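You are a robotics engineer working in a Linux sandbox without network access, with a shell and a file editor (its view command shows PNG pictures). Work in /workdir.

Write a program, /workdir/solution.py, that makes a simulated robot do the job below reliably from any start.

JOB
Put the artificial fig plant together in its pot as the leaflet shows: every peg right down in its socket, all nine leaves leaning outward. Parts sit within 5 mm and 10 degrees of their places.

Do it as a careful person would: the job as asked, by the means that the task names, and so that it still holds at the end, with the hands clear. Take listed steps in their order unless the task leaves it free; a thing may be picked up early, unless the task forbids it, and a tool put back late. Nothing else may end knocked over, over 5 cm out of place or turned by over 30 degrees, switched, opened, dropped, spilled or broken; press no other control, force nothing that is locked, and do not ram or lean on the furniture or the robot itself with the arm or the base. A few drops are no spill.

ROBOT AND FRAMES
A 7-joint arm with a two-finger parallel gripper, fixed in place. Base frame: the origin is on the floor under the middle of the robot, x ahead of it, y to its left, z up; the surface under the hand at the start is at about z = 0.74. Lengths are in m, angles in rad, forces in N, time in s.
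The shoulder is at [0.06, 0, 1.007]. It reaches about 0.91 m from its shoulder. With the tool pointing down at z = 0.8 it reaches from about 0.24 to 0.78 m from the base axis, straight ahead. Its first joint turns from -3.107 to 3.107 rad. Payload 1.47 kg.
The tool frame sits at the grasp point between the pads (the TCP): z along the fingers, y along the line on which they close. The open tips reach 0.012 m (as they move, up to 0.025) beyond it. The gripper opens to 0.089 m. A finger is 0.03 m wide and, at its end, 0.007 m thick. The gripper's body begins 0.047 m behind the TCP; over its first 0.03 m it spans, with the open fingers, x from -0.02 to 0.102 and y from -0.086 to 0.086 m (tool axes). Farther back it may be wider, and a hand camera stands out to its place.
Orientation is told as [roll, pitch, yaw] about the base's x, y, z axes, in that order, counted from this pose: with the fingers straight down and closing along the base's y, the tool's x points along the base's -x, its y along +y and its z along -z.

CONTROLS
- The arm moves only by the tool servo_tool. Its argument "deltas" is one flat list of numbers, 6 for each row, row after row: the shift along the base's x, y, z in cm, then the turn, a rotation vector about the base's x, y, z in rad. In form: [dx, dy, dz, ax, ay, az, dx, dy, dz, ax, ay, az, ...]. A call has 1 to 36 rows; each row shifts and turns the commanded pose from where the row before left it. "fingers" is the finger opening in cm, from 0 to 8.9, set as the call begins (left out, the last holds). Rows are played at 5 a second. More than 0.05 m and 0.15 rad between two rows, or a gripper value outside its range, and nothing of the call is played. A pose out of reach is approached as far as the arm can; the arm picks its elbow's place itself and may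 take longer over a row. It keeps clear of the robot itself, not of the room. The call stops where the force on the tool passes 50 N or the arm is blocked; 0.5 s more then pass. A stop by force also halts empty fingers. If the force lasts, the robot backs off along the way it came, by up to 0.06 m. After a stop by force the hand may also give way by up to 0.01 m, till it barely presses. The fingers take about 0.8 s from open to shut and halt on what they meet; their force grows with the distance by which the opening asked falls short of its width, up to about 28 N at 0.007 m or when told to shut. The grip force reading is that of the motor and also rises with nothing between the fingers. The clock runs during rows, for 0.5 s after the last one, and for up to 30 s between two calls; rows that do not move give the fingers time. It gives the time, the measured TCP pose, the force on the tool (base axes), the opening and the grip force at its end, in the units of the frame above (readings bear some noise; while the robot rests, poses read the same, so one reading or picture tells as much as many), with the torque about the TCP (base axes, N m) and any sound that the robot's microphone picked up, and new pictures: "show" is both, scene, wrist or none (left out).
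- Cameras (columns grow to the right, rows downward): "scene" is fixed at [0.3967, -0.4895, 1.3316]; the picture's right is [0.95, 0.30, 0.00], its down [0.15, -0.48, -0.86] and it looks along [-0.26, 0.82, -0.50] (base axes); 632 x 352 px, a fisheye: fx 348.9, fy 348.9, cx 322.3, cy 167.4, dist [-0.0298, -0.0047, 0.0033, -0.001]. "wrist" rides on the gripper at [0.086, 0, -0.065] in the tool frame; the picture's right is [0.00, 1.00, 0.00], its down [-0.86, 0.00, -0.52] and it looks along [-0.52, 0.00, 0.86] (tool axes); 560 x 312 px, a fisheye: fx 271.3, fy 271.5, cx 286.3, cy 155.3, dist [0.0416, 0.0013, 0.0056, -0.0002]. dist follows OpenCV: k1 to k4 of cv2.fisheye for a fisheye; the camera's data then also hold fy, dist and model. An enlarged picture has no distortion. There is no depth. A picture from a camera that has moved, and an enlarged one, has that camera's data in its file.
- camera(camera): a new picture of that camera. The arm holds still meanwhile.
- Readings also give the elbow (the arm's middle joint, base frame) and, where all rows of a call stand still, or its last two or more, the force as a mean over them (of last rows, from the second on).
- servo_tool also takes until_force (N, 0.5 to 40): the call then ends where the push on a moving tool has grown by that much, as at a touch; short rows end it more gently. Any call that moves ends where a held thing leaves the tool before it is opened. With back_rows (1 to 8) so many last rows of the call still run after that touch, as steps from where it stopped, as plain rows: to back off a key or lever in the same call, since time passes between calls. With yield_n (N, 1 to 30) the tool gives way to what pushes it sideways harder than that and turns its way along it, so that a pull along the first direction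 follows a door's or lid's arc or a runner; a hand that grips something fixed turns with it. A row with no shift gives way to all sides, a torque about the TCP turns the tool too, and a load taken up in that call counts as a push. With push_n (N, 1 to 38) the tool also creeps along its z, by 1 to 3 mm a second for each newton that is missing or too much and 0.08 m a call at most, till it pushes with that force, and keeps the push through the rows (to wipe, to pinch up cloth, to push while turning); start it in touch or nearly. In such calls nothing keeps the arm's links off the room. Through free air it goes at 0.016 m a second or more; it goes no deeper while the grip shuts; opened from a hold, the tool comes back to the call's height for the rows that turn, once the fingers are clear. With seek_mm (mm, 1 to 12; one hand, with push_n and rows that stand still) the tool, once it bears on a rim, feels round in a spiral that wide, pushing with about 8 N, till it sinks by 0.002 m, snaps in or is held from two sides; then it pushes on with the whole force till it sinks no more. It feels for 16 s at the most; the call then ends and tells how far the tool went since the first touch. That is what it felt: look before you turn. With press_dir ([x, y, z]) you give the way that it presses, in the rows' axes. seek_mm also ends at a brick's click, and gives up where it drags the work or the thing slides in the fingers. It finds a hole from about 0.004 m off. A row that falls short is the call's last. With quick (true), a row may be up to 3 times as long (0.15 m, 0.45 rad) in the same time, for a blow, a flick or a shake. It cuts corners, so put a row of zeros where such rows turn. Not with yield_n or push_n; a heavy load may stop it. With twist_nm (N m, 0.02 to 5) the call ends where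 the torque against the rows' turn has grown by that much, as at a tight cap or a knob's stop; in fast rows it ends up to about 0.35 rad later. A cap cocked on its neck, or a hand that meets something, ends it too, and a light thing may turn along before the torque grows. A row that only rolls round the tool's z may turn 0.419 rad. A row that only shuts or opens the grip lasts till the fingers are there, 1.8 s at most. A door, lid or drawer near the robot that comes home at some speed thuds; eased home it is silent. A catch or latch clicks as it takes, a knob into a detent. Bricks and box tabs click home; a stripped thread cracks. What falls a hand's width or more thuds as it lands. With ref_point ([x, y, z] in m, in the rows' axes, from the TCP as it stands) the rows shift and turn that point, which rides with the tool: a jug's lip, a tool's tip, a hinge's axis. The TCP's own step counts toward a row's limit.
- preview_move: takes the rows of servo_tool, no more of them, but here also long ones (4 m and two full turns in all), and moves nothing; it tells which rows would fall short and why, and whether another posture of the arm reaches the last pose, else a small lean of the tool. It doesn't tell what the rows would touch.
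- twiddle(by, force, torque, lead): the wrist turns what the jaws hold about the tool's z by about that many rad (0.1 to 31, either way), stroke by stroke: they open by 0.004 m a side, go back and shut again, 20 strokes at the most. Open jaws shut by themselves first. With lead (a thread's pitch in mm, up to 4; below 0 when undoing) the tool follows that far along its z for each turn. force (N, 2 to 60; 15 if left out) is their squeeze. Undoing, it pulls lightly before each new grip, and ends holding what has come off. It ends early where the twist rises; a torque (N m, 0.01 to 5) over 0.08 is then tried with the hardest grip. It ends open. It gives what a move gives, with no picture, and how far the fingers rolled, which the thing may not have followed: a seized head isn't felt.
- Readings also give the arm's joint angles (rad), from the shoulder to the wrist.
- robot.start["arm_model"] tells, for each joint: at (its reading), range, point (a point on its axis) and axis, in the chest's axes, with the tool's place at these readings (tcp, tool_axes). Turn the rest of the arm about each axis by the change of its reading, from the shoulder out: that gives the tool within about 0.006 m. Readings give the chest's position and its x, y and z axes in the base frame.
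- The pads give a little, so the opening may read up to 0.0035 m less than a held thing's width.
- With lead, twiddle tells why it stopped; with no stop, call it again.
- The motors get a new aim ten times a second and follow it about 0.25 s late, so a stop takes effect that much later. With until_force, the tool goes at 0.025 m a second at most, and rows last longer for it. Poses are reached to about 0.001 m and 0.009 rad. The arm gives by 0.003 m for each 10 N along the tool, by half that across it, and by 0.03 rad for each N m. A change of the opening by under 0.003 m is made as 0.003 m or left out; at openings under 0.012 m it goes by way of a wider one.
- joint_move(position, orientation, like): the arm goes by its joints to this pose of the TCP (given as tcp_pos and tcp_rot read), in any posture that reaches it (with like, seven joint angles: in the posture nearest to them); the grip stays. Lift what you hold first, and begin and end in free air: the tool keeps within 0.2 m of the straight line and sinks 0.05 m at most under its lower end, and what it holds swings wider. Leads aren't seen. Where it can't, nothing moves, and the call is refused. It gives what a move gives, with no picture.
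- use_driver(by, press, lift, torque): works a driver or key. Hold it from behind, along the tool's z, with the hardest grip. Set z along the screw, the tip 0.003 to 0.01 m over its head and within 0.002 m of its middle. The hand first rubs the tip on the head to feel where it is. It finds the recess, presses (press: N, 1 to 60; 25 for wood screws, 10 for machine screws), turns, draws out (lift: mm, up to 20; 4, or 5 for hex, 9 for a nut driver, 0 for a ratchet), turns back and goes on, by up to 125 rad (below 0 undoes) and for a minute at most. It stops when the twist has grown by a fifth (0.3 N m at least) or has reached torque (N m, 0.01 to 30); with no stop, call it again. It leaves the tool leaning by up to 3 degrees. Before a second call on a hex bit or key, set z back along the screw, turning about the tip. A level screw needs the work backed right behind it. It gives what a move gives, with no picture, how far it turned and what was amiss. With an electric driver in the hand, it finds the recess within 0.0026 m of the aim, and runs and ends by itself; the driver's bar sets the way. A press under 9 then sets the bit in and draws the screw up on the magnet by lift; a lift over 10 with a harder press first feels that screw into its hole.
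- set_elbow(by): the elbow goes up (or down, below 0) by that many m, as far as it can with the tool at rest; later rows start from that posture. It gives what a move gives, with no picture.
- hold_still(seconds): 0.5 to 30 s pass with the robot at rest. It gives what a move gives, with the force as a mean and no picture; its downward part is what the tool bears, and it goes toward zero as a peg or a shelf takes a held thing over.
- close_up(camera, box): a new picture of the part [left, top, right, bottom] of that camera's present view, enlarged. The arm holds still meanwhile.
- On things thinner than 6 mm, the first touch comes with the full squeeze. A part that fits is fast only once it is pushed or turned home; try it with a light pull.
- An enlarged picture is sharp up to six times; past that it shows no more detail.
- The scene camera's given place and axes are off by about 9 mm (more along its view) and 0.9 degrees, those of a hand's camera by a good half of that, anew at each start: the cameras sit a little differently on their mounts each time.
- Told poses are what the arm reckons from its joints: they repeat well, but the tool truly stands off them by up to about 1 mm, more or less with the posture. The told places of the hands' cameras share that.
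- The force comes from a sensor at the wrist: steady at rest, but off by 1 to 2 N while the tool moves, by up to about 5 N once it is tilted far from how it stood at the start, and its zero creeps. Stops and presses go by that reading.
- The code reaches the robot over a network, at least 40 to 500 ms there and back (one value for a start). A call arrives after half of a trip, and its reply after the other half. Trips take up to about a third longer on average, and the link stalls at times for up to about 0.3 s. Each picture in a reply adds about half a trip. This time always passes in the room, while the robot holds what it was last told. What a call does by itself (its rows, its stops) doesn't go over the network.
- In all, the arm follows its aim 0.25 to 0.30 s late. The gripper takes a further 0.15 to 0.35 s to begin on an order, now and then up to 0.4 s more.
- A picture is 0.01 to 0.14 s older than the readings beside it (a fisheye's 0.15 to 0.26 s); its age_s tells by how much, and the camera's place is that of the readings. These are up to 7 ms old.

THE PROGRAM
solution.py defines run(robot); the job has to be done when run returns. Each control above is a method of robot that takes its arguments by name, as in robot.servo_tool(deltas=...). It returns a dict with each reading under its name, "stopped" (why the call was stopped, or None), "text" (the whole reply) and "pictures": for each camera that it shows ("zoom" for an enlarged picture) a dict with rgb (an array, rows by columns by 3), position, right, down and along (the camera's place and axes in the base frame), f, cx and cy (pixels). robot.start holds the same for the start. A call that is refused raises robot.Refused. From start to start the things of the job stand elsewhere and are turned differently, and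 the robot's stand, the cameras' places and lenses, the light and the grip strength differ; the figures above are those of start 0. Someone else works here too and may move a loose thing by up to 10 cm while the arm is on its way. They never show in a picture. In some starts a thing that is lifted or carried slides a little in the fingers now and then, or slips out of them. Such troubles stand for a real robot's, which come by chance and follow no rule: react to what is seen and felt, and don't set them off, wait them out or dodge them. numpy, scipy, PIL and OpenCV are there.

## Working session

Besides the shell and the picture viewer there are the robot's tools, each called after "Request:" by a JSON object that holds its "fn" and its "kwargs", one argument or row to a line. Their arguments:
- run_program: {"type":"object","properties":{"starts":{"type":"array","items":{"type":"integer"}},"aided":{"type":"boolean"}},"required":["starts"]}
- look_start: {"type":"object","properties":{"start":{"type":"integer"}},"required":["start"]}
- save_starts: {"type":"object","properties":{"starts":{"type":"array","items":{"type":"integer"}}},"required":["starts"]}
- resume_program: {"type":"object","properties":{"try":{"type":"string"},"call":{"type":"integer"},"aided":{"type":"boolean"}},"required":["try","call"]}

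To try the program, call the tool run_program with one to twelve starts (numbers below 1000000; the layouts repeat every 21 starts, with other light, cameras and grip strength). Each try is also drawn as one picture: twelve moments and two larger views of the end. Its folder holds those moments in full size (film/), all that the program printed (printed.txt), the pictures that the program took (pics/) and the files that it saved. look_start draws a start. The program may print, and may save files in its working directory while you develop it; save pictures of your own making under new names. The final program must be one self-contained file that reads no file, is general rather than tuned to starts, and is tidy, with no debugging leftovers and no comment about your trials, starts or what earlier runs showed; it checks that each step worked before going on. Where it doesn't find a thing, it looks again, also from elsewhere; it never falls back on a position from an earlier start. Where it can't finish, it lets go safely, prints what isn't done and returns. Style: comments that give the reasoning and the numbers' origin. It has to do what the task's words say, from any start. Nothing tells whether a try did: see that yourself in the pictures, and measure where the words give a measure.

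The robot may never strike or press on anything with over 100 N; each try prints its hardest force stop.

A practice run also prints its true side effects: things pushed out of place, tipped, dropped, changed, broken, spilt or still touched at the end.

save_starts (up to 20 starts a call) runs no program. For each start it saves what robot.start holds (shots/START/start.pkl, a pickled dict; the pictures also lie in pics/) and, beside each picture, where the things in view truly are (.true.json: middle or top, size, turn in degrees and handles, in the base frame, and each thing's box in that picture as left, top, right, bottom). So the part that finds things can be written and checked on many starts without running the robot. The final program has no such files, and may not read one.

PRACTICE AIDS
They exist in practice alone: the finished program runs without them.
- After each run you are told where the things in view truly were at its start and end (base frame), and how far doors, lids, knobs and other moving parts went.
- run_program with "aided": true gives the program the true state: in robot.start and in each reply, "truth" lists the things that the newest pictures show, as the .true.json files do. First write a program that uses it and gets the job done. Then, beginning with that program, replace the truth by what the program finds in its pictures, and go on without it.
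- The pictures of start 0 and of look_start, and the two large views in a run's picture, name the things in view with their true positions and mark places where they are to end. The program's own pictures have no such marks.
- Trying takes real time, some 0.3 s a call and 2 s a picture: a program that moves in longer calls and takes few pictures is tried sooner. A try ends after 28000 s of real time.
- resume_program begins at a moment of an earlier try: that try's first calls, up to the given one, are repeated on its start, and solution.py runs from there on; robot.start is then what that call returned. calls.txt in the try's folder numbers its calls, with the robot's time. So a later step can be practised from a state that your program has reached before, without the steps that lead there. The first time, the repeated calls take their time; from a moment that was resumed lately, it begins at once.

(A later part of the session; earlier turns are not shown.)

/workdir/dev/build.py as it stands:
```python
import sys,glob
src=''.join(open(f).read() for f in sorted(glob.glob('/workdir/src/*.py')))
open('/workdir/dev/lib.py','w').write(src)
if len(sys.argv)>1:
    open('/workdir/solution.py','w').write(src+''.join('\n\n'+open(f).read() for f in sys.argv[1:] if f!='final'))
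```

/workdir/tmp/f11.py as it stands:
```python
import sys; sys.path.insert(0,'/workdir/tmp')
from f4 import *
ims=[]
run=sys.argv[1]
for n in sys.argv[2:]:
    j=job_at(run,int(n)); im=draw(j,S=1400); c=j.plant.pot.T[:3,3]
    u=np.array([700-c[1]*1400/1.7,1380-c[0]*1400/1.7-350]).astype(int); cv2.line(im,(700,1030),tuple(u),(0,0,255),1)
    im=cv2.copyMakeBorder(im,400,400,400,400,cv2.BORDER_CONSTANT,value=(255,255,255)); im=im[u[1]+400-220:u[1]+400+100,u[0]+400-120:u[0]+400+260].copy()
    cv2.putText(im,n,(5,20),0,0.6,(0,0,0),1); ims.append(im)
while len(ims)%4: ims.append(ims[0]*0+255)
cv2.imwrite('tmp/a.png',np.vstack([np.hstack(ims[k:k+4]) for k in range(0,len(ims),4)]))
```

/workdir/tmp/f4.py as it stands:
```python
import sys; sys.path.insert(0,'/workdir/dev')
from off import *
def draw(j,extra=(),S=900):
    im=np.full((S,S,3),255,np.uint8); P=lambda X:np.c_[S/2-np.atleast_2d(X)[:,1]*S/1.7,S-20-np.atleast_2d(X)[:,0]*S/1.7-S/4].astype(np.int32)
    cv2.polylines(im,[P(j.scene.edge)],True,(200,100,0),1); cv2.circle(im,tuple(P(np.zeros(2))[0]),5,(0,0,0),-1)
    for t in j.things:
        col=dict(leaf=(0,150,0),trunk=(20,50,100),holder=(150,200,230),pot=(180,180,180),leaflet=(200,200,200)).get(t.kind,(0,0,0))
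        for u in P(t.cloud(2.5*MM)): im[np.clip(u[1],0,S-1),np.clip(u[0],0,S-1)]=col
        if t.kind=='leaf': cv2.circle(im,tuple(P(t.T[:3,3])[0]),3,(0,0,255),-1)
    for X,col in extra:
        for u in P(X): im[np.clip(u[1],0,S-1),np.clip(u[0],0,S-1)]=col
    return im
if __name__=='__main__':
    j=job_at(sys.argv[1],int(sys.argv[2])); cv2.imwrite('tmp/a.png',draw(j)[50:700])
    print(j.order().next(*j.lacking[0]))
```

```bash
cd /workdir && python dev/build.py final && cp solution.py tmp/final_046.py && cat src/f_plan.py
```

```text
# ---------------------------------------------------------------- choosing grasps

STANDOFF = 45 * MM  # the last stretch, over which the open hand moves along its own axis
PUSH = 65 * MM      # the length of a push; it swings a leaf by about 30 degrees


def handle(part):
    """The round stretch of a part that the pads pinch: its ends along z and its diameter, in mm."""
    if part.kind == 'trunk':
        return 0, TRUNK_HEIGHT[part.size], 2 * TRUNK_RADIUS[part.size] - 0.2
    return dict(leaf=(0, COLLAR_HEIGHT, 2 * COLLAR_RADIUS), gravel=(6, 15.64, 34.1), bud=(20, 32, 14.7))[part.kind]


def centre(part):
    """The middle of a part's handle."""
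    return apply(part.T, UP * np.mean(handle(part)[:2]) * MM)


def jaws(part, G):
    """A frame (part's axes) on the handle where the pads meet it: z along the handle, y across the pads."""
    low, high, _ = handle(part)
    across = unit(G[:3, 1] * (1, 1, 0))
    height = np.clip(apply(G, UP * 0.018)[2], (low + 3) * MM, (high - 3) * MM)
    return pose(np.c_[np.cross(across, UP), across, UP], UP * height)


def centred(part, G):
    """What becomes of a grasp as the pads shut: they bring the handle midway between them and along them."""
    pivot = jaws(part, G)
    axis = np.cross(G[:3, 1], pivot[:3, 1])
    G = pose(p=pivot[:3, 3]) @ pose(rot(axis)) @ pose(p=-pivot[:3, 3]) @ G
    return G @ shift(y=apply(inv(G), pivot[:3, 3])[1])


def cheapest(option):
    """The key for sorting options that begin with their cost."""
    return option[0]


def tight(gap, wanted, least):
    """The cost of a clearance: none from `wanted` up, and endless under `least` (mm)."""
    gap = np.asarray(gap) / MM
    return np.where(gap < least, np.inf, 2 * np.clip((wanted - gap) / (wanted - least), 0, 1) ** 2)


@functools.lru_cache(maxsize=None)
def surroundings(kind, size):
    """Points on a part apart from its handle, dense near it; for a leaf also those on the trunk that takes it."""
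    shape, middle = Thing(kind, size).shape, centre(Thing(kind, size, np.eye(4)))
    fine, coarse = shape.cloud(0.6 * MM, (0,)), shape.cloud(2.5 * MM, (0,))
    own = np.r_[fine[norm(fine - middle) < 0.035], coarse[norm(coarse - middle) > 0.033]]
    if kind != 'leaf':
        return own, own[:0]
    trunk = Thing('trunk', size, inv(cups(size)[0])).cloud(0.6 * MM)
    return own, trunk[(trunk[:, 2] > -0.005) & (norm(trunk) < 0.035)]


class Grasp:
    """A way to hold a part: G is the tool's pose in the part's axes. The hand comes with `opening` and leaves a
    socket with `release`, which is less, as there is little room in the plant."""

    def __init__(self, part, G, cost=0.0, wanted=2.5):
        self.G, self.cost, self.wanted = G, cost, wanted
        self.own, self.trunk = surroundings(part.kind, part.size)
        self.width = handle(part)[2] * MM
        self.opening = self.width + dict(leaf=8, bud=9, trunk=11, gravel=15)[part.kind] * MM
        self.release = self.width + dict(leaf=5, bud=6, trunk=8, gravel=10)[part.kind] * MM

    def gap(self, X):
        return hand_gap(apply(inv(self.G), X), self.width, 4 * MM)

    def own_cost(self):
        """The cost of how near the hand comes to the rest of the part."""
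        X, gap = apply(inv(self.G), self.own), self.gap(self.own)
        for back in np.linspace(0, STANDOFF, 5):
            if gap > -MM:
                gap = hand_gap(X + UP * back, self.opening, gap)
        return tight(gap, self.wanted, -0.5)


def pinches(part, middle, spins, pitch, aside, bite, spare):
    """Tool poses whose pads close across a part's handle at the height `middle`: from any side (spin), with the
    tool at an angle to its axis (pitch) and the handle off the pads' middle (aside). The tips go just so deep
    that `bite` mm of the handle would still lie on the pads if they were `spare` mm short."""
    low, high, width = handle(part)
    along = np.arange(low, high, 0.1) - middle
    x, z = aside + along * np.sin(pitch * DEG), -along * np.cos(pitch * DEG)
    outside = np.maximum(np.abs(x) - 11.9, 0)  # the pad is 29.4 wide, its corners rounded by 2.8, 1.35 from the tip
    needed = np.sort((z + 4.15 - np.sqrt(np.maximum(2.8 ** 2 - outside ** 2, 0)))[outside < 2.8])
    if len(needed) <= bite / 0.1:
        return []
    depth = (needed[int(bite / 0.1)] + spare) * MM - tip_reach(width * MM)
    tool = turn(y=-pitch * DEG) @ pose(DOWN) @ shift(-aside * MM, 0, depth)
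    return [shift(z=middle * MM) @ turn(z=spin * DEG) @ tool for spin in spins]


@functools.lru_cache(maxsize=None)
def grasps(kind, size, final):
    """All grasps to be tried on a part; with the `final` ones it can go into the plant."""
    part = Thing(kind, size)
    if kind == 'leaf' and final:
        # In the plant the fingers pass between the blade and the top of the trunk, with 0.5 mm to spare on each
        # side at a small leaf. They keep to the middle of that gap. Past 35 degrees the trunk hides the peg.
        found = []
        for spin, pitch in itertools.product(range(-20, 21, 10), range(10, 36, 5)):
            row = [Grasp(part, G) for aside in np.arange(-5, 5, 0.5) + 0.25 * pitch - 7
                   for G in pinches(part, 9, [spin], pitch, aside, 5, 2)]
            cost = (spin / 40) ** 2 + max(pitch - 25, 0) / 10
            found.append(max(((min(g.gap(g.own), g.gap(g.trunk)), cost, g.G) for g in row), key=lambda f: f[0]))
        best = min(max(f[0] for f in found), 2.5 * MM)
        return [Grasp(part, G, 1.5 * max(best - gap, 0) / (best + 0.5 * MM) + cost, 0)
                for gap, cost, G in found if gap > -0.3 * MM]
    middles, pitches, asides, bite, spare = dict(
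        leaf=([7], range(-180, 180, 12), (-11, -6, 0, 6, 11), 5, 2.2),
        trunk=(handle(part)[1] - np.array([7, 18, 30]), range(-60, 61, 10) if final else range(-140, 141, 20),
               [0], 8, 3.5),
        bud=([26], range(-70, 71, 10), (-9, -5, 0, 5, 9), 7, 2.5), gravel=([11.5], (-10, 0, 10), [0], 4.2, 2))[kind]
    return [Grasp(part, G, (aside / 12) ** 2 + (middles[0] - middle) / 60)
            for middle, pitch, aside in itertools.product(middles, pitches, asides)
            for G in pinches(part, middle, range(0, 360, 12 if kind == 'leaf' else 20), pitch, aside, bite, spare)]


def way_out(part):
    """The direction in which a part is lifted: along its peg if it stands, as that may be in a socket."""
    return part.T[:3, 2] if lean(part.T) < 12 * DEG else UP


def rests(part):
    """Attitudes in which a part may be put down with its lowest point at z = 0, each with a cost; the first is the
    one that it comes to rest in. A leaf falls on its belly from any tilt up to 120 degrees, where it stands on
    the tip of its blade. That is how one on its back is turned over; where that can't be done, it is first
    moved as it lies."""
    if part.kind == 'leaf':
        lying = LYING[part.size]
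        tilts = [(turn(x=roll * DEG) @ turn(y=tilt * DEG), (roll / 30) ** 2 + ((tilt - lying) / 35) ** 2)
                 for tilt in [lying, lying - 15] + list(range(120, lying + 8, -15)) for roll in (0, -20, 20, -40, 40)]
        tilts.append((turn(y=ON_BACK[part.size] * DEG), 9))
    elif part.kind == 'trunk':  # on its peg, or on its peg and two cups at the tilt that its mesh gives
        tilts = [(np.eye(4), 0)] + [(turn(y=(70, 66, 90)[part.size] * DEG)
                                     @ turn(z=(120 * j - CUP_BEARING[part.size] - 60) * DEG), 0.5) for j in range(3)]
    else:
        tilts = [(np.eye(4), 0)]
    return [(shift(z=-apply(T, part.shape.corners)[:, 2].min()) @ T, cost) for T, cost in tilts]


def settled(part, T):
    """Where a part that is let go at T, touching the table, is likely to come to rest."""
    if part.kind != 'leaf' or T[2, 0] > 0:  # not a leaf, or one on its back
        return T
    lowest = part.shape.corners[apply(T, part.shape.corners)[:, 2].argmin()]
    rest = turn(z=bearing(T[:3, 1]) - np.pi / 2) @ rests(part)[0][0]
    return shift(*apply(T, lowest) - apply(rest, lowest) * (1, 1, 0)) @ rest


def lies_over(upper, lower):
    """Whether one thing is in the way of another being lifted."""
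    if norm(upper.middle - lower.middle) > upper.shape.radius + lower.shape.radius + STANDOFF:
        return False
    A, B = upper.cloud(2.5 * MM), lower.cloud(2.5 * MM)
    distance, k = cKDTree(A[:, :2]).query(B[:, :2])
    above = (A[k, 2] - B[:, 2])[distance < 2 * MM]
    return len(above) > 3 and above.mean() > 0 and above.min() < STANDOFF


def on_tips(attitude, opening):
    """Poses of the tool, turned from pointing down by an attitude, in which its tips stand on the origin. There are
    two, half a turn apart, unless the camera would be lower than the tips in one of them."""
    tools = [attitude @ turn(z=spin) @ pose(DOWN) @ shift(z=-tip_reach(opening)) for spin in (0, np.pi)]
    lows = [hand_bottom(tool, opening) for tool in tools]
    return [shift(z=-low) @ tool for tool, low in zip(tools, lows) if low > max(lows) - 0.5 * MM]


def pushed(part, lane, wide, grip):
    """Where a part ends as a flat front, twice `wide` across, goes along a lane's x and meets what is higher than
    the lane. The force leans from the outline's normal by `grip` at most. The table's friction is taken to act at
    0.8 of the part's radius from its middle (the ellipsoidal model of slow pushing)."""
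    T, stride = inv(lane) @ part.T, 5 * MM
    points = part.shape.cloud(2.5 * MM)
    points = points[apply(T, points)[:, 2] > MM]
    for front in np.arange(stride, PUSH + MM, stride):
        X, middle = apply(T, points) * (1, 1, 0), apply(T, part.shape.middle) * (1, 1, 0)
        met = X[(np.abs(X[:, 1]) < wide) & (np.abs(X[:, 0] - front + stride) < stride)]
        if len(met):
            touch = met.mean(0)
            normal = unit((X - touch)[norm(X - touch) < 12 * MM].sum(0) + (MM, 0, 0))
            force = rot(UP * np.clip(-bearing(normal), -grip, grip)) @ normal
            spin = np.cross(touch - middle, force) / (0.8 * part.shape.radius) ** 2
            giving = max((force + np.cross(spin, touch - middle)) @ normal, 0.5)
            size = (front - met[:, 0].min()) * max(normal[0], 0) / giving
            T = shift(*middle + size * force) @ turn(*size * spin) @ shift(*-middle) @ T
    return part.at(lane @ T)


Plan = collections.namedtuple('Plan', 'cost part grasp end')
Push = collections.namedtuple('Push', 'start end opening outcomes')  # the tool's poses, and where the part may end


class Planner:
    """Picks a grasp together with the place where the part is let go, at the least cost."""

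    def __init__(self, joints, table, edge):
        self.joints, self.table, self.edge = joints, table, edge

    def hangs_over(self, part):
        """Whether a part's handle is beyond the table's edge, where the fingers may go lower than the top."""
        return inside(self.edge, centre(part)) < 0

    def room(self, part, things):
        room = Room(things, self.table, centre(part))
        if self.hangs_over(part):
            places = centre(part)[:2] + 3 * MM * np.mgrid[-30:30, -30:30].reshape(2, -1).T
            room.near = np.vstack([room.near] + [(*p, self.table) for p in places if inside(self.edge, p) > -5 * MM])
        return room

    def socket_room(self, part, things):
        """The room round a part in its seat. A leaf's grasps allow for its trunk already."""
        return self.room(part, [t for t in things if part.kind != 'leaf' or (t.kind, t.size) != ('trunk', part.size)])

    def slant_cost(self, T, width, over_edge=False):
        """The cost of tool poses for their lean and their height over the table."""
        slant, height = np.arccos(np.clip(-T[..., 2, 2], -1, 1)), hand_bottom(T, width) - self.table
        if over_edge:  # it need only come back over the top at the standoff
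            height = np.where(height + STANDOFF * np.cos(slant) > 3 * MM, np.maximum(height, MM), height)
        return np.where(slant > 68 * DEG, np.inf, (slant / (45 * DEG)) ** 2 + tight(height, 3, 1))

    def station_cost(self, room, T, width, opening, way, wanted, least, standoff=STANDOFF):
        """The cost of the hand at T, where it passes open along its own axis and shut to `width` along `way`."""
        gap = wanted * MM
        for back in np.array([0, 0.1, 0.2, 0.35, 0.55, 0.75, 1]) * STANDOFF:
            gap = room.gap(T @ shift(z=-back), opening, gap)
            gap = room.gap(shift(*way * back) @ T, width, gap)
            if gap < least * MM:
                return np.inf
        postures = []
        for E in (T, T @ shift(z=-standoff), shift(*way * standoff) @ T):
            q = self.joints.solve(E)
            postures.append(q)
            if q is None or np.abs(q - postures[0]).max() > 1 or not room.admits(self.joints.links(q)):
                return np.inf
        spare = min(np.minimum(p - self.joints.low, self.joints.high - p).min() for p in postures)
        bend = min(p[5] for p in postures)  # round a straight wrist the joints spin for a small move
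        strain = np.clip([1 - spare / 0.25, 1 - bend / 0.5], 0, 1).sum()
        return float(tight(gap, wanted, least) + 2 * strain)

    def seat_cost(self, room, seat, grasp):
        """The top of the plant may be at the end of the arm's reach; then half the standoff has to do."""
        station = room, seat @ grasp.G, grasp.width, grasp.release, seat[:3, 2], 3, -2
        cost = self.station_cost(*station)
        return cost if cost < np.inf else 1 + self.station_cost(*station, STANDOFF / 2)

    def take_cost(self, room, part, grasp):
        T, way = part.T @ grasp.G, way_out(part)
        cost = grasp.own_cost
        if cost < np.inf:
            cost = cost + self.station_cost(room, T, grasp.width, grasp.opening, way, 4, 0.5)
        if cost < np.inf:  # there must be a way up from there, with the part
            T = shift(*way * STANDOFF) @ T
            router = Router(self.joints, room, grasp.width, apply(inv(grasp.G), part.shape.cloud(7 * MM)))
            if router.rise(T, self.joints.solve(T), self.table + 0.3) is None:
                return np.inf
        return cost

    def ranked(self, part, choices, ends):
        """Pairs of a grasp and an end (pose, cost), with the costs that are quick to tell, cheapest first."""
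        G, width = np.array([g.G for g in choices]), choices[0].width
        first = np.array([g.cost for g in choices]) + self.slant_cost(part.T @ G, width, self.hangs_over(part))
        usable = np.flatnonzero(first < np.inf)
        costs = np.array([first[usable] + self.slant_cost(E @ G[usable], width) + extra for E, extra in ends])
        for j, i in zip(*np.unravel_index(np.argsort(costs, axis=None)[:np.isfinite(costs).sum()], costs.shape)):
            yield costs[j, i], choices[usable[i]], j

    def direct(self, part, things, seats, good=0.0):
        """The best Plan that takes a part to one of its seats in one go, or the first that is `good` enough."""
        best, taking = Plan(8.0, part, None, None), {}
        here = self.room(part, things)
        there = functools.lru_cache()(lambda j: self.socket_room(part.at(seats[j]), things))
        for cost, grasp, j in self.ranked(part, grasps(part.kind, part.size, True), [(S, 0) for S in seats]):
            if cost > best.cost - 0.1 or best.cost < good:
                break
            if cost + taking.get(grasp, grasp.own_cost) < best.cost - 0.1:
                cost += self.seat_cost(there(j), seats[j], grasp)
                if cost + grasp.own_cost < best.cost and grasp not in taking:
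                    taking[grasp] = self.take_cost(here, part, grasp)
                best = min(best, Plan(cost + taking.get(grasp, np.inf), part, grasp, seats[j]), key=cheapest)
        return best if best.grasp else None

    def lift(self, part, things):
        """The best Plan that takes a part so that it can be put down again; its end is only an attitude."""
        best, taking = Plan(16.0, part, None, None), {}
        here, ends = self.room(part, things), [(shift(z=self.table) @ T, cost) for T, cost in rests(part)]
        for cost, grasp, j in self.ranked(part, grasps(part.kind, part.size, False), ends):
            if cost > best.cost - 0.1:
                break
            if grasp not in taking:
                taking[grasp] = self.take_cost(here, part, grasp)
                best = min(best, Plan(cost + taking[grasp], part, grasp, ends[j][0]), key=cheapest)
        return best if best.grasp else None

    def lanes(self, part, room, sideways):
        """Pushes with the shut fingers, 2.5 mm over the table or a holder; their outcomes are with no friction at
        the tips and with much. The tips measure 32 by 14 mm, and more further up. Upright, the tool reaches
        0.78 m; it leans to get further, by 0.25 m for each rad, and it leans `sideways` (rad)."""
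        X, outward = part.cloud(2.5 * MM), unit(part.middle * (1, 1, 0))
        for heading, aside, floor in itertools.product(range(0, 360, 15), np.linspace(-0.8, 0.8, 11), (0, PLATE, RAIL)):
            lane = (shift(*part.middle[:2], self.table + (floor + 2.5) * MM) @ turn(z=heading * DEG)
                    @ shift(y=aside * part.shape.radius))
            Y = apply(inv(lane), X)
            for spin, ahead, wide in ((0, 16 * MM, 7 * MM), (90, 10 * MM, 16 * MM)):
                across = Y[np.abs(Y[:, 1]) < wide + 3 * MM]
                if (across[:, 2] > 3 * MM).sum() < 8:
                    continue
                front = lane @ shift(across[:, 0].min() - 4 * MM)
                farthest = norm(apply(front, np.outer((-0.03, PUSH), (1, 0, 0)))[:, :2]).max()
                slant = np.cross(outward, UP) * np.clip((farthest - 0.76) / 0.25, 0, 0.8) + outward * sideways
                tools = on_tips(turn(*slant) @ turn(z=(heading + spin) * DEG), 0.0)
                places = (shift(*apply(front, (-ahead - more * norm(slant), 0, 0))) for more in (0, 0.03))
                place = next((P for P in places if hand_gap(apply(inv(P @ tools[0]), X), 0.0, 2 * MM) > 1.5 * MM), None)
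                if place is not None and room.gap(place @ tools[0], 0.0, MM) > -3 * MM:
                    outcomes = [pushed(part, front, wide, grip * DEG) for grip in (0, 30)]
                    if all(norm(moved.middle - part.middle) > PUSH / 3 for moved in outcomes):  # no mere graze
                        for tool in tools:
                            yield Push(place @ tool, shift(*lane[:3, 0] * PUSH) @ place @ tool, 0.0, outcomes)

    def tows(self, leaf, room):
        """Pushes with the open fingers astride the waist of a blade, 0.87 of its width apart. They don't squeeze
        it, but its broad end cannot pass between them, so the leaf follows towards its tip."""
        X, blade = leaf.cloud(2.5 * MM), apply(leaf.T, blade_grid(leaf.size)[:, ::2] * MM)
        opening = 0.87 * norm(blade[:, 0, :2] - blade[:, 1, :2]).max()
        along = bearing(blade[10].mean(0) - blade[4].mean(0))
        tools = [T for pitch in (0, 15, -15, 30, -30, 42, -42, 52, -52)
                 for T in on_tips(turn(z=along) @ turn(y=pitch * DEG), opening)]
        for tool, waist in itertools.product(tools, blade[[6, 4], :, :2].mean(1)):
            starts = (shift(*waist, self.table + (floor + 2.5) * MM) @ tool for floor in (0, PLATE))
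            start = next((T for T in starts if room.gap(T, opening, MM) > -3 * MM), None)
            if start is not None and hand_gap(apply(inv(start), X), opening, 2 * MM) > MM:
                for heading, length in itertools.product(range(-40, 41, 20), (0.06, 0.1, 0.14)):
                    way = apply(turn(z=along + heading * DEG), np.array([length, 0, 0]))
                    outcome = leaf.at(shift(*way * (1 - 0.015 / length)) @ leaf.T)  # at first the fingers run idle
                    yield Push(start, shift(*way) @ start, opening, [outcome])

    def push(self, part, things):
        """The Push after which a part can most likely be taken, or None."""
        room, others = Room(things, self.table), cKDTree(np.concatenate([t.cloud(2.5 * MM) for t in things]))
        inland = min(inside(self.edge, part.middle), part.shape.radius)
        behind = np.outer(np.linspace(1, 2, 20), next(t for t in things if t.kind == 'pot').middle[:2])

        @functools.lru_cache()
        def crowding(moved):
            """The cost of the part running into other things (not what it lies on), or of its handle ending near
            them, behind the plant or far out. What it runs into may be shoved along, and 5 cm is the task's limit."""
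            X, end = np.linspace(part.cloud(2.5 * MM), moved.cloud(2.5 * MM), 12) + UP * 5 * MM, centre(moved)
            met = np.isfinite(others.query(X, distance_upper_bound=2 * MM)[0]).sum(1)
            shove = np.maximum.accumulate(met > met[0] + 4).mean() * norm(moved.middle - part.middle)
            if shove > 0.035 or inside(self.edge, moved.middle) < inland:
                return np.inf
            return (100 * shove - 150 * min(room.distance(end + UP * 0.012), 0.05)
                    + 30 * max(0.3 - norm(end[:2] - behind).min(), 0) + 60 * max(norm(end[:2]) - 0.75, 0))

        def best(pushes):
            rated = []
            for cost, push in sorted(((max(map(crowding, push.outcomes)), push) for push in pushes), key=cheapest):
                if len(rated) < 10 and not any(alike(push.outcomes[0], p.outcomes[0], 6 * MM) for _, p in rated):
                    for A, B in ((push.start, push.end), (push.end, push.start)):
                        if cost < np.inf:
                            near, way = Room(things, self.table, apply(A, UP * tip_reach(0))), (B - A)[:3, 3]
                            cost += self.station_cost(near, A, push.opening, push.opening, way / 2 / STANDOFF, 3, 1)
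                    if cost < np.inf:
                        plans = [self.lift(moved, things) for moved in push.outcomes]
                        rated.append((cost + np.mean([plan.cost if plan else 20 for plan in plans]), push))
            return min(rated, key=cheapest)[1] if rated else None

        # A tow is surer. Behind the plant, the wrist has to lean to one side so that the forearm passes it.
        ways = [self.tows(part, room)] * (part.kind == 'leaf') + [self.lanes(part, room, s) for s in (0, 0.5, -0.5)]
        return next(filter(None, map(best, ways)), None)

    def spots(self, part, attitude, things):
        """Shifts and turns over the table after which a part in this attitude lies free of all things; best first."""
        cell, low = 5 * MM, self.edge.min(0) - 0.2
        free = np.zeros(np.ceil((self.edge.max(0) + 0.2 - low) / cell).astype(int)[::-1], np.uint8)
        cv2.fillConvexPoly(free, ((self.edge - low) / cell).round().astype(np.int32), 1)
        inland = ndimage.distance_transform_edt(free) * cell
        for thing in things:
            taken = np.clip((thing.cloud(cell)[:, :2] - low) / cell, 0, np.array(free.shape[::-1]) - 1).astype(np.int32)
            free[taken[:, 1], taken[:, 0]] = 0
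            if thing.kind == 'leaflet':
                cv2.fillConvexPoly(free, cv2.convexHull(taken), 0)
        space = ndimage.distance_transform_edt(free) * cell
        roomy = space[::4, ::4] > 0.025
        places = np.argwhere(roomy)[:, ::-1] * 4 * cell + low
        outline = thinned(apply(attitude, part.shape.cloud(cell)) * (1, 1, 0), 2 * cell)
        axis = next(t for t in things if t.kind == 'pot').T[:2, 3]
        # A part that falls bounces by about 0.1 m, so it is best not carried near the edge, or over the plant.
        beyond = wrap(bearing(places.T) - bearing(axis)) * wrap(bearing(part.middle) - bearing(axis)) < 0
        risk = 0.15 * np.maximum(0.15 - inland[::4, ::4][roomy], 0) + 0.012 * beyond
        options = []
        for yaw in np.arange(0, 360, 30) * DEG:
            X = (places[:, None] + apply(turn(z=yaw), np.r_[[attitude[:3, 3]], outline])[:, :2] - low) / cell
            room = ndimage.map_coordinates(space, X.T[::-1], order=0)
            merit = np.minimum(room.min(0), 0.035) + 0.4 * np.minimum(room[0], 0.06) - risk \
                - 0.05 * np.abs(norm(places) - 0.52) - 0.01 * norm(places - part.middle[:2])
            for ahead in (0, 0.15):  # the hand will come from over the part and lean along it; the plant is wide
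                merit -= 0.3 * np.maximum(0.32 - norm(places + ahead * np.array([np.cos(yaw), np.sin(yaw)]) - axis), 0)
            options += [(m, p, yaw) for m, p, least in zip(merit, places, room.min(0)) if least > 0.012]
        return [shift(*p) @ turn(z=yaw) for _, p, yaw in sorted(options, key=lambda o: -o[0])]

    def parking(self, part, grasp, things, cost_then):
        """Where to put down a held part. cost_then tells the cost of taking it up again from a pose."""
        ends = [(shift(z=self.table) @ T, cost) for T, cost in rests(part)]
        attitude = min(ends, key=lambda end: end[1] + self.slant_cost(end[0] @ grasp.G, grasp.width))[0]
        options = []
        for k, spot in enumerate(self.spots(part, settled(part, attitude), things)[::5]):
            if options and k >= 240:
                break
            end = spot @ attitude
            room = self.room(part.at(end), things)
            cost = self.station_cost(room, end @ grasp.G, grasp.width, grasp.opening, UP, 8, 3)
            if cost < 1:
                cost += 10 * max(0.12 - inside(self.edge, part.at(end).middle), 0)
                options.append((cost + cost_then(settled(part, end)), end))
                if options[-1][0] < 1.5 + 0.05 * len(options) or len(options) == 40:
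                    break
        return min(options, key=cheapest)[1] if options else None
```

```bash
cd /workdir && cat tmp/f5.py; cat tmp/f7.py; cat dev/off.py
```

```text
import sys; sys.path.insert(0,'/workdir/dev')
from off import *
j=job_at(sys.argv[1],int(sys.argv[2])); part,how=j.order().next(*j.lacking[0]); P=j.planner
things=[t for t in j.things if t is not part]; room=P.room(part,things)
print(part.name,how,part.T.round(3))
c=collections.Counter()
for g in grasps(part.kind,part.size,False):
    T=part.T@g.G
    if P.slant_cost(T,g.width)==np.inf: c['slant']+=1; continue
    if j.hand.joints.solve(T) is None: c['reach']+=1; continue
    if g.own_cost==np.inf: c['own']+=1; continue
    if P.station_cost(room,T,g.width,g.opening,UP,4,0.5)==np.inf: c['station']+=1; continue
    if P.take_cost(room,part,g)==np.inf: c['rise']+=1; continue
    c['ok']+=1
print(c, P.lift(part,things))
t0=time.time(); print(P.push(part,things),time.time()-t0)
import sys; sys.path.insert(0,'/workdir/tmp')
from f4 import *
ims=[]
for a in sys.argv[1:]:
    run,n=a.split(':'); j=job_at(run,int(n)); part,how=j.order().next(*j.lacking[0]); P=j.planner; extra=[]
    for it in range(2):
        things=[t for t in j.things if t is not part]
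        t0=time.time(); p=P.push(part,things); print(a,part.name,how,part.middle.round(2),p and (p.start[:3,3].round(3),(p.end-p.start)[:3,3].round(3),p.start[:3,2].round(2),round(p.opening,3)),round(time.time()-t0,1))
        if not p: break
        j.hand.reply['joint angles']=j.hand.joints.solve(j.hand.T)
        print('   route',j.router().route(j.hand.T,j.hand.q,p[0]@shift(z=-STANDOFF)) is not None)
        extra+=[(part.cloud(2.5*MM),(255,100,255)),(np.linspace(apply(p[0],UP*0.025),apply(p[0],UP*-0.2),200),(255,0,0))]
        part.T=p.outcomes[0].T; part,how=j.order().next(*j.lacking[0]); print('   then',part.name,how)
        if how!='push': break
    im=draw(j,extra,S=900); ims.append(im[50:700])
while len(ims)%2: ims.append(ims[0]*0+255)
cv2.imwrite('tmp/a.png',np.vstack([np.hstack(ims[k:k+2]) for k in range(0,len(ims),2)]))
import sys; sys.path.insert(0,'/workdir/dev')
from sv import *
def job_at(run,n):
    d=state(run,n); D=glob.glob('/workdir/runs/%s*'%run)[0]; w=pickle.load(open(D+'/wide.pkl','rb')); r=Rob(); r.start=w['start'] if 'wrist' in w['start'].get('pictures',{}) else pickle.load(open(sorted(glob.glob('/workdir/runs/*_%s/wide.pkl'%D.split('_')[-1]))[0],'rb'))['start']; j=Job(r)
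    j.hand.error=d['error']; j.table=d['table']; s=j.scene=Scene.__new__(Scene); s.table,s.white,s.edge=d['table'],d['white'],d['edge']; s.things=[]; j.clues=d['clues']; j.doubt=d.get('doubt',False)
    for k,z,T,n in d['things']: s.things.append(Thing(k,z,T)); s.things[-1].parked=n
    if d['plant']:
        j.plant=Plant(s.things[d['plant'][0]]); j.planner=Planner(j.hand.joints,j.table,s.edge)
        for i,seat in d['plant'][1]: j.plant.attach(s.things[i],seat)
    j.hand.T=d['T']; q=j.hand.joints.solve(d['T']); j.hand.reply=dict(r.start); j.hand.reply['joint angles']=q; j.hand.reply['width']=0.02
    if d['held']: k,z,G,b=d['held']; j.held=Thing(k,z,j.hand.T@inv(G)); j.grasp=j.gripped=Grasp(j.held,G); j.bound_for_plant=b
    return j
```

```bash
cd /workdir && for n in 1001 1021 1093 1250; do timeout 200 python tmp/f5.py 046_start148 $n 2>&1 | cut -c1-220 | head -8; done; timeout 100 python tmp/f11.py 046_start148 1001 1250
```

```text
Traceback (most recent call last):
  File "/workdir/tmp/f5.py", line 3, in <module>
    j=job_at(sys.argv[1],int(sys.argv[2])); part,how=j.order().next(*j.lacking[0]); P=j.planner
  File "/workdir/dev/off.py", line 4, in job_at
    d=state(run,n); D=glob.glob('/workdir/runs/%s*'%run)[0]; w=pickle.load(open(D+'/wide.pkl','rb')); r=Rob(); r.start=w['start'] if 'wrist' in w['start'].get('pictures',{}) else pickle.load(open(sorted(glob.glob('/workd
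  File "/workdir/dev/wide.py", line 13, in state
    return pickle.load(open(glob.glob('/workdir/runs/%s*'%run)[0]+'/state_%d.pkl'%n,'rb'))
                       ~~~~^^^^^^^^^^^^^^^^^^^^^^^^^^^^^^^^^^^^^^^^^^^^^^^^^^^^^^^^^^^^^^
Traceback (most recent call last):
  File "/workdir/tmp/f5.py", line 3, in <module>
    j=job_at(sys.argv[1],int(sys.argv[2])); part,how=j.order().next(*j.lacking[0]); P=j.planner
  File "/workdir/dev/off.py", line 4, in job_at
    d=state(run,n); D=glob.glob('/workdir/runs/%s*'%run)[0]; w=pickle.load(open(D+'/wide.pkl','rb')); r=Rob(); r.start=w['start'] if 'wrist' in w['start'].get('pictures',{}) else pickle.load(open(sorted(glob.glob('/workd
  File "/workdir/dev/wide.py", line 13, in state
    return pickle.load(open(glob.glob('/workdir/runs/%s*'%run)[0]+'/state_%d.pkl'%n,'rb'))
                       ~~~~^^^^^^^^^^^^^^^^^^^^^^^^^^^^^^^^^^^^^^^^^^^^^^^^^^^^^^^^^^^^^^
Traceback (most recent call last):
  File "/workdir/tmp/f5.py", line 3, in <module>
    j=job_at(sys.argv[1],int(sys.argv[2])); part,how=j.order().next(*j.lacking[0]); P=j.planner
  File "/workdir/dev/off.py", line 4, in job_at
    d=state(run,n); D=glob.glob('/workdir/runs/%s*'%run)[0]; w=pickle.load(open(D+'/wide.pkl','rb')); r=Rob(); r.start=w['start'] if 'wrist' in w['start'].get('pictures',{}) else pickle.load(open(sorted(glob.glob('/workd
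  File "/workdir/dev/wide.py", line 13, in state
    return pickle.load(open(glob.glob('/workdir/runs/%s*'%run)[0]+'/state_%d.pkl'%n,'rb'))
                       ~~~~^^^^^^^^^^^^^^^^^^^^^^^^^^^^^^^^^^^^^^^^^^^^^^^^^^^^^^^^^^^^^^
bud push [[ 0.181 -0.953 -0.244  0.386]
 [ 0.086 -0.232  0.969 -0.623]
 [-0.98  -0.196  0.04   0.745]
 [ 0.     0.     0.     1.   ]]
Counter({'slant': 1350}) None
Push(start=array([[-6.12323400e-17, -1.00000000e+00,  0.00000000e+00,
         3.57801649e-01],
       [-1.00000000e+00,  6.12323400e-17,  0.00000000e+00,Traceback (most recent call last):
  File "/workdir/tmp/f11.py", line 6, in <module>
    j=job_at(run,int(n)); im=draw(j,S=1400); c=j.plant.pot.T[:3,3]
  File "/workdir/dev/off.py", line 4, in job_at
    d=state(run,n); D=glob.glob('/workdir/runs/%s*'%run)[0]; w=pickle.load(open(D+'/wide.pkl','rb')); r=Rob(); r.start=w['start'] if 'wrist' in w['start'].get('pictures',{}) else pickle.load(open(sorted(glob.glob('/workdir/runs/*_%s/wide.pkl'%D.split('_')[-1]))[0],'rb'))['start']; j=Job(r)
  File "/workdir/dev/wide.py", line 13, in state
    return pickle.load(open(glob.glob('/workdir/runs/%s*'%run)[0]+'/state_%d.pkl'%n,'rb'))
                       ~~~~^^^^^^^^^^^^^^^^^^^^^^^^^^^^^^^^^^^^^^^^^^^^^^^^^^^^^^^^^^^^^^
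FileNotFoundError: [Errno 2] No such file or directory: '/workdir/runs/046_start148/state_1001.pkl'
```

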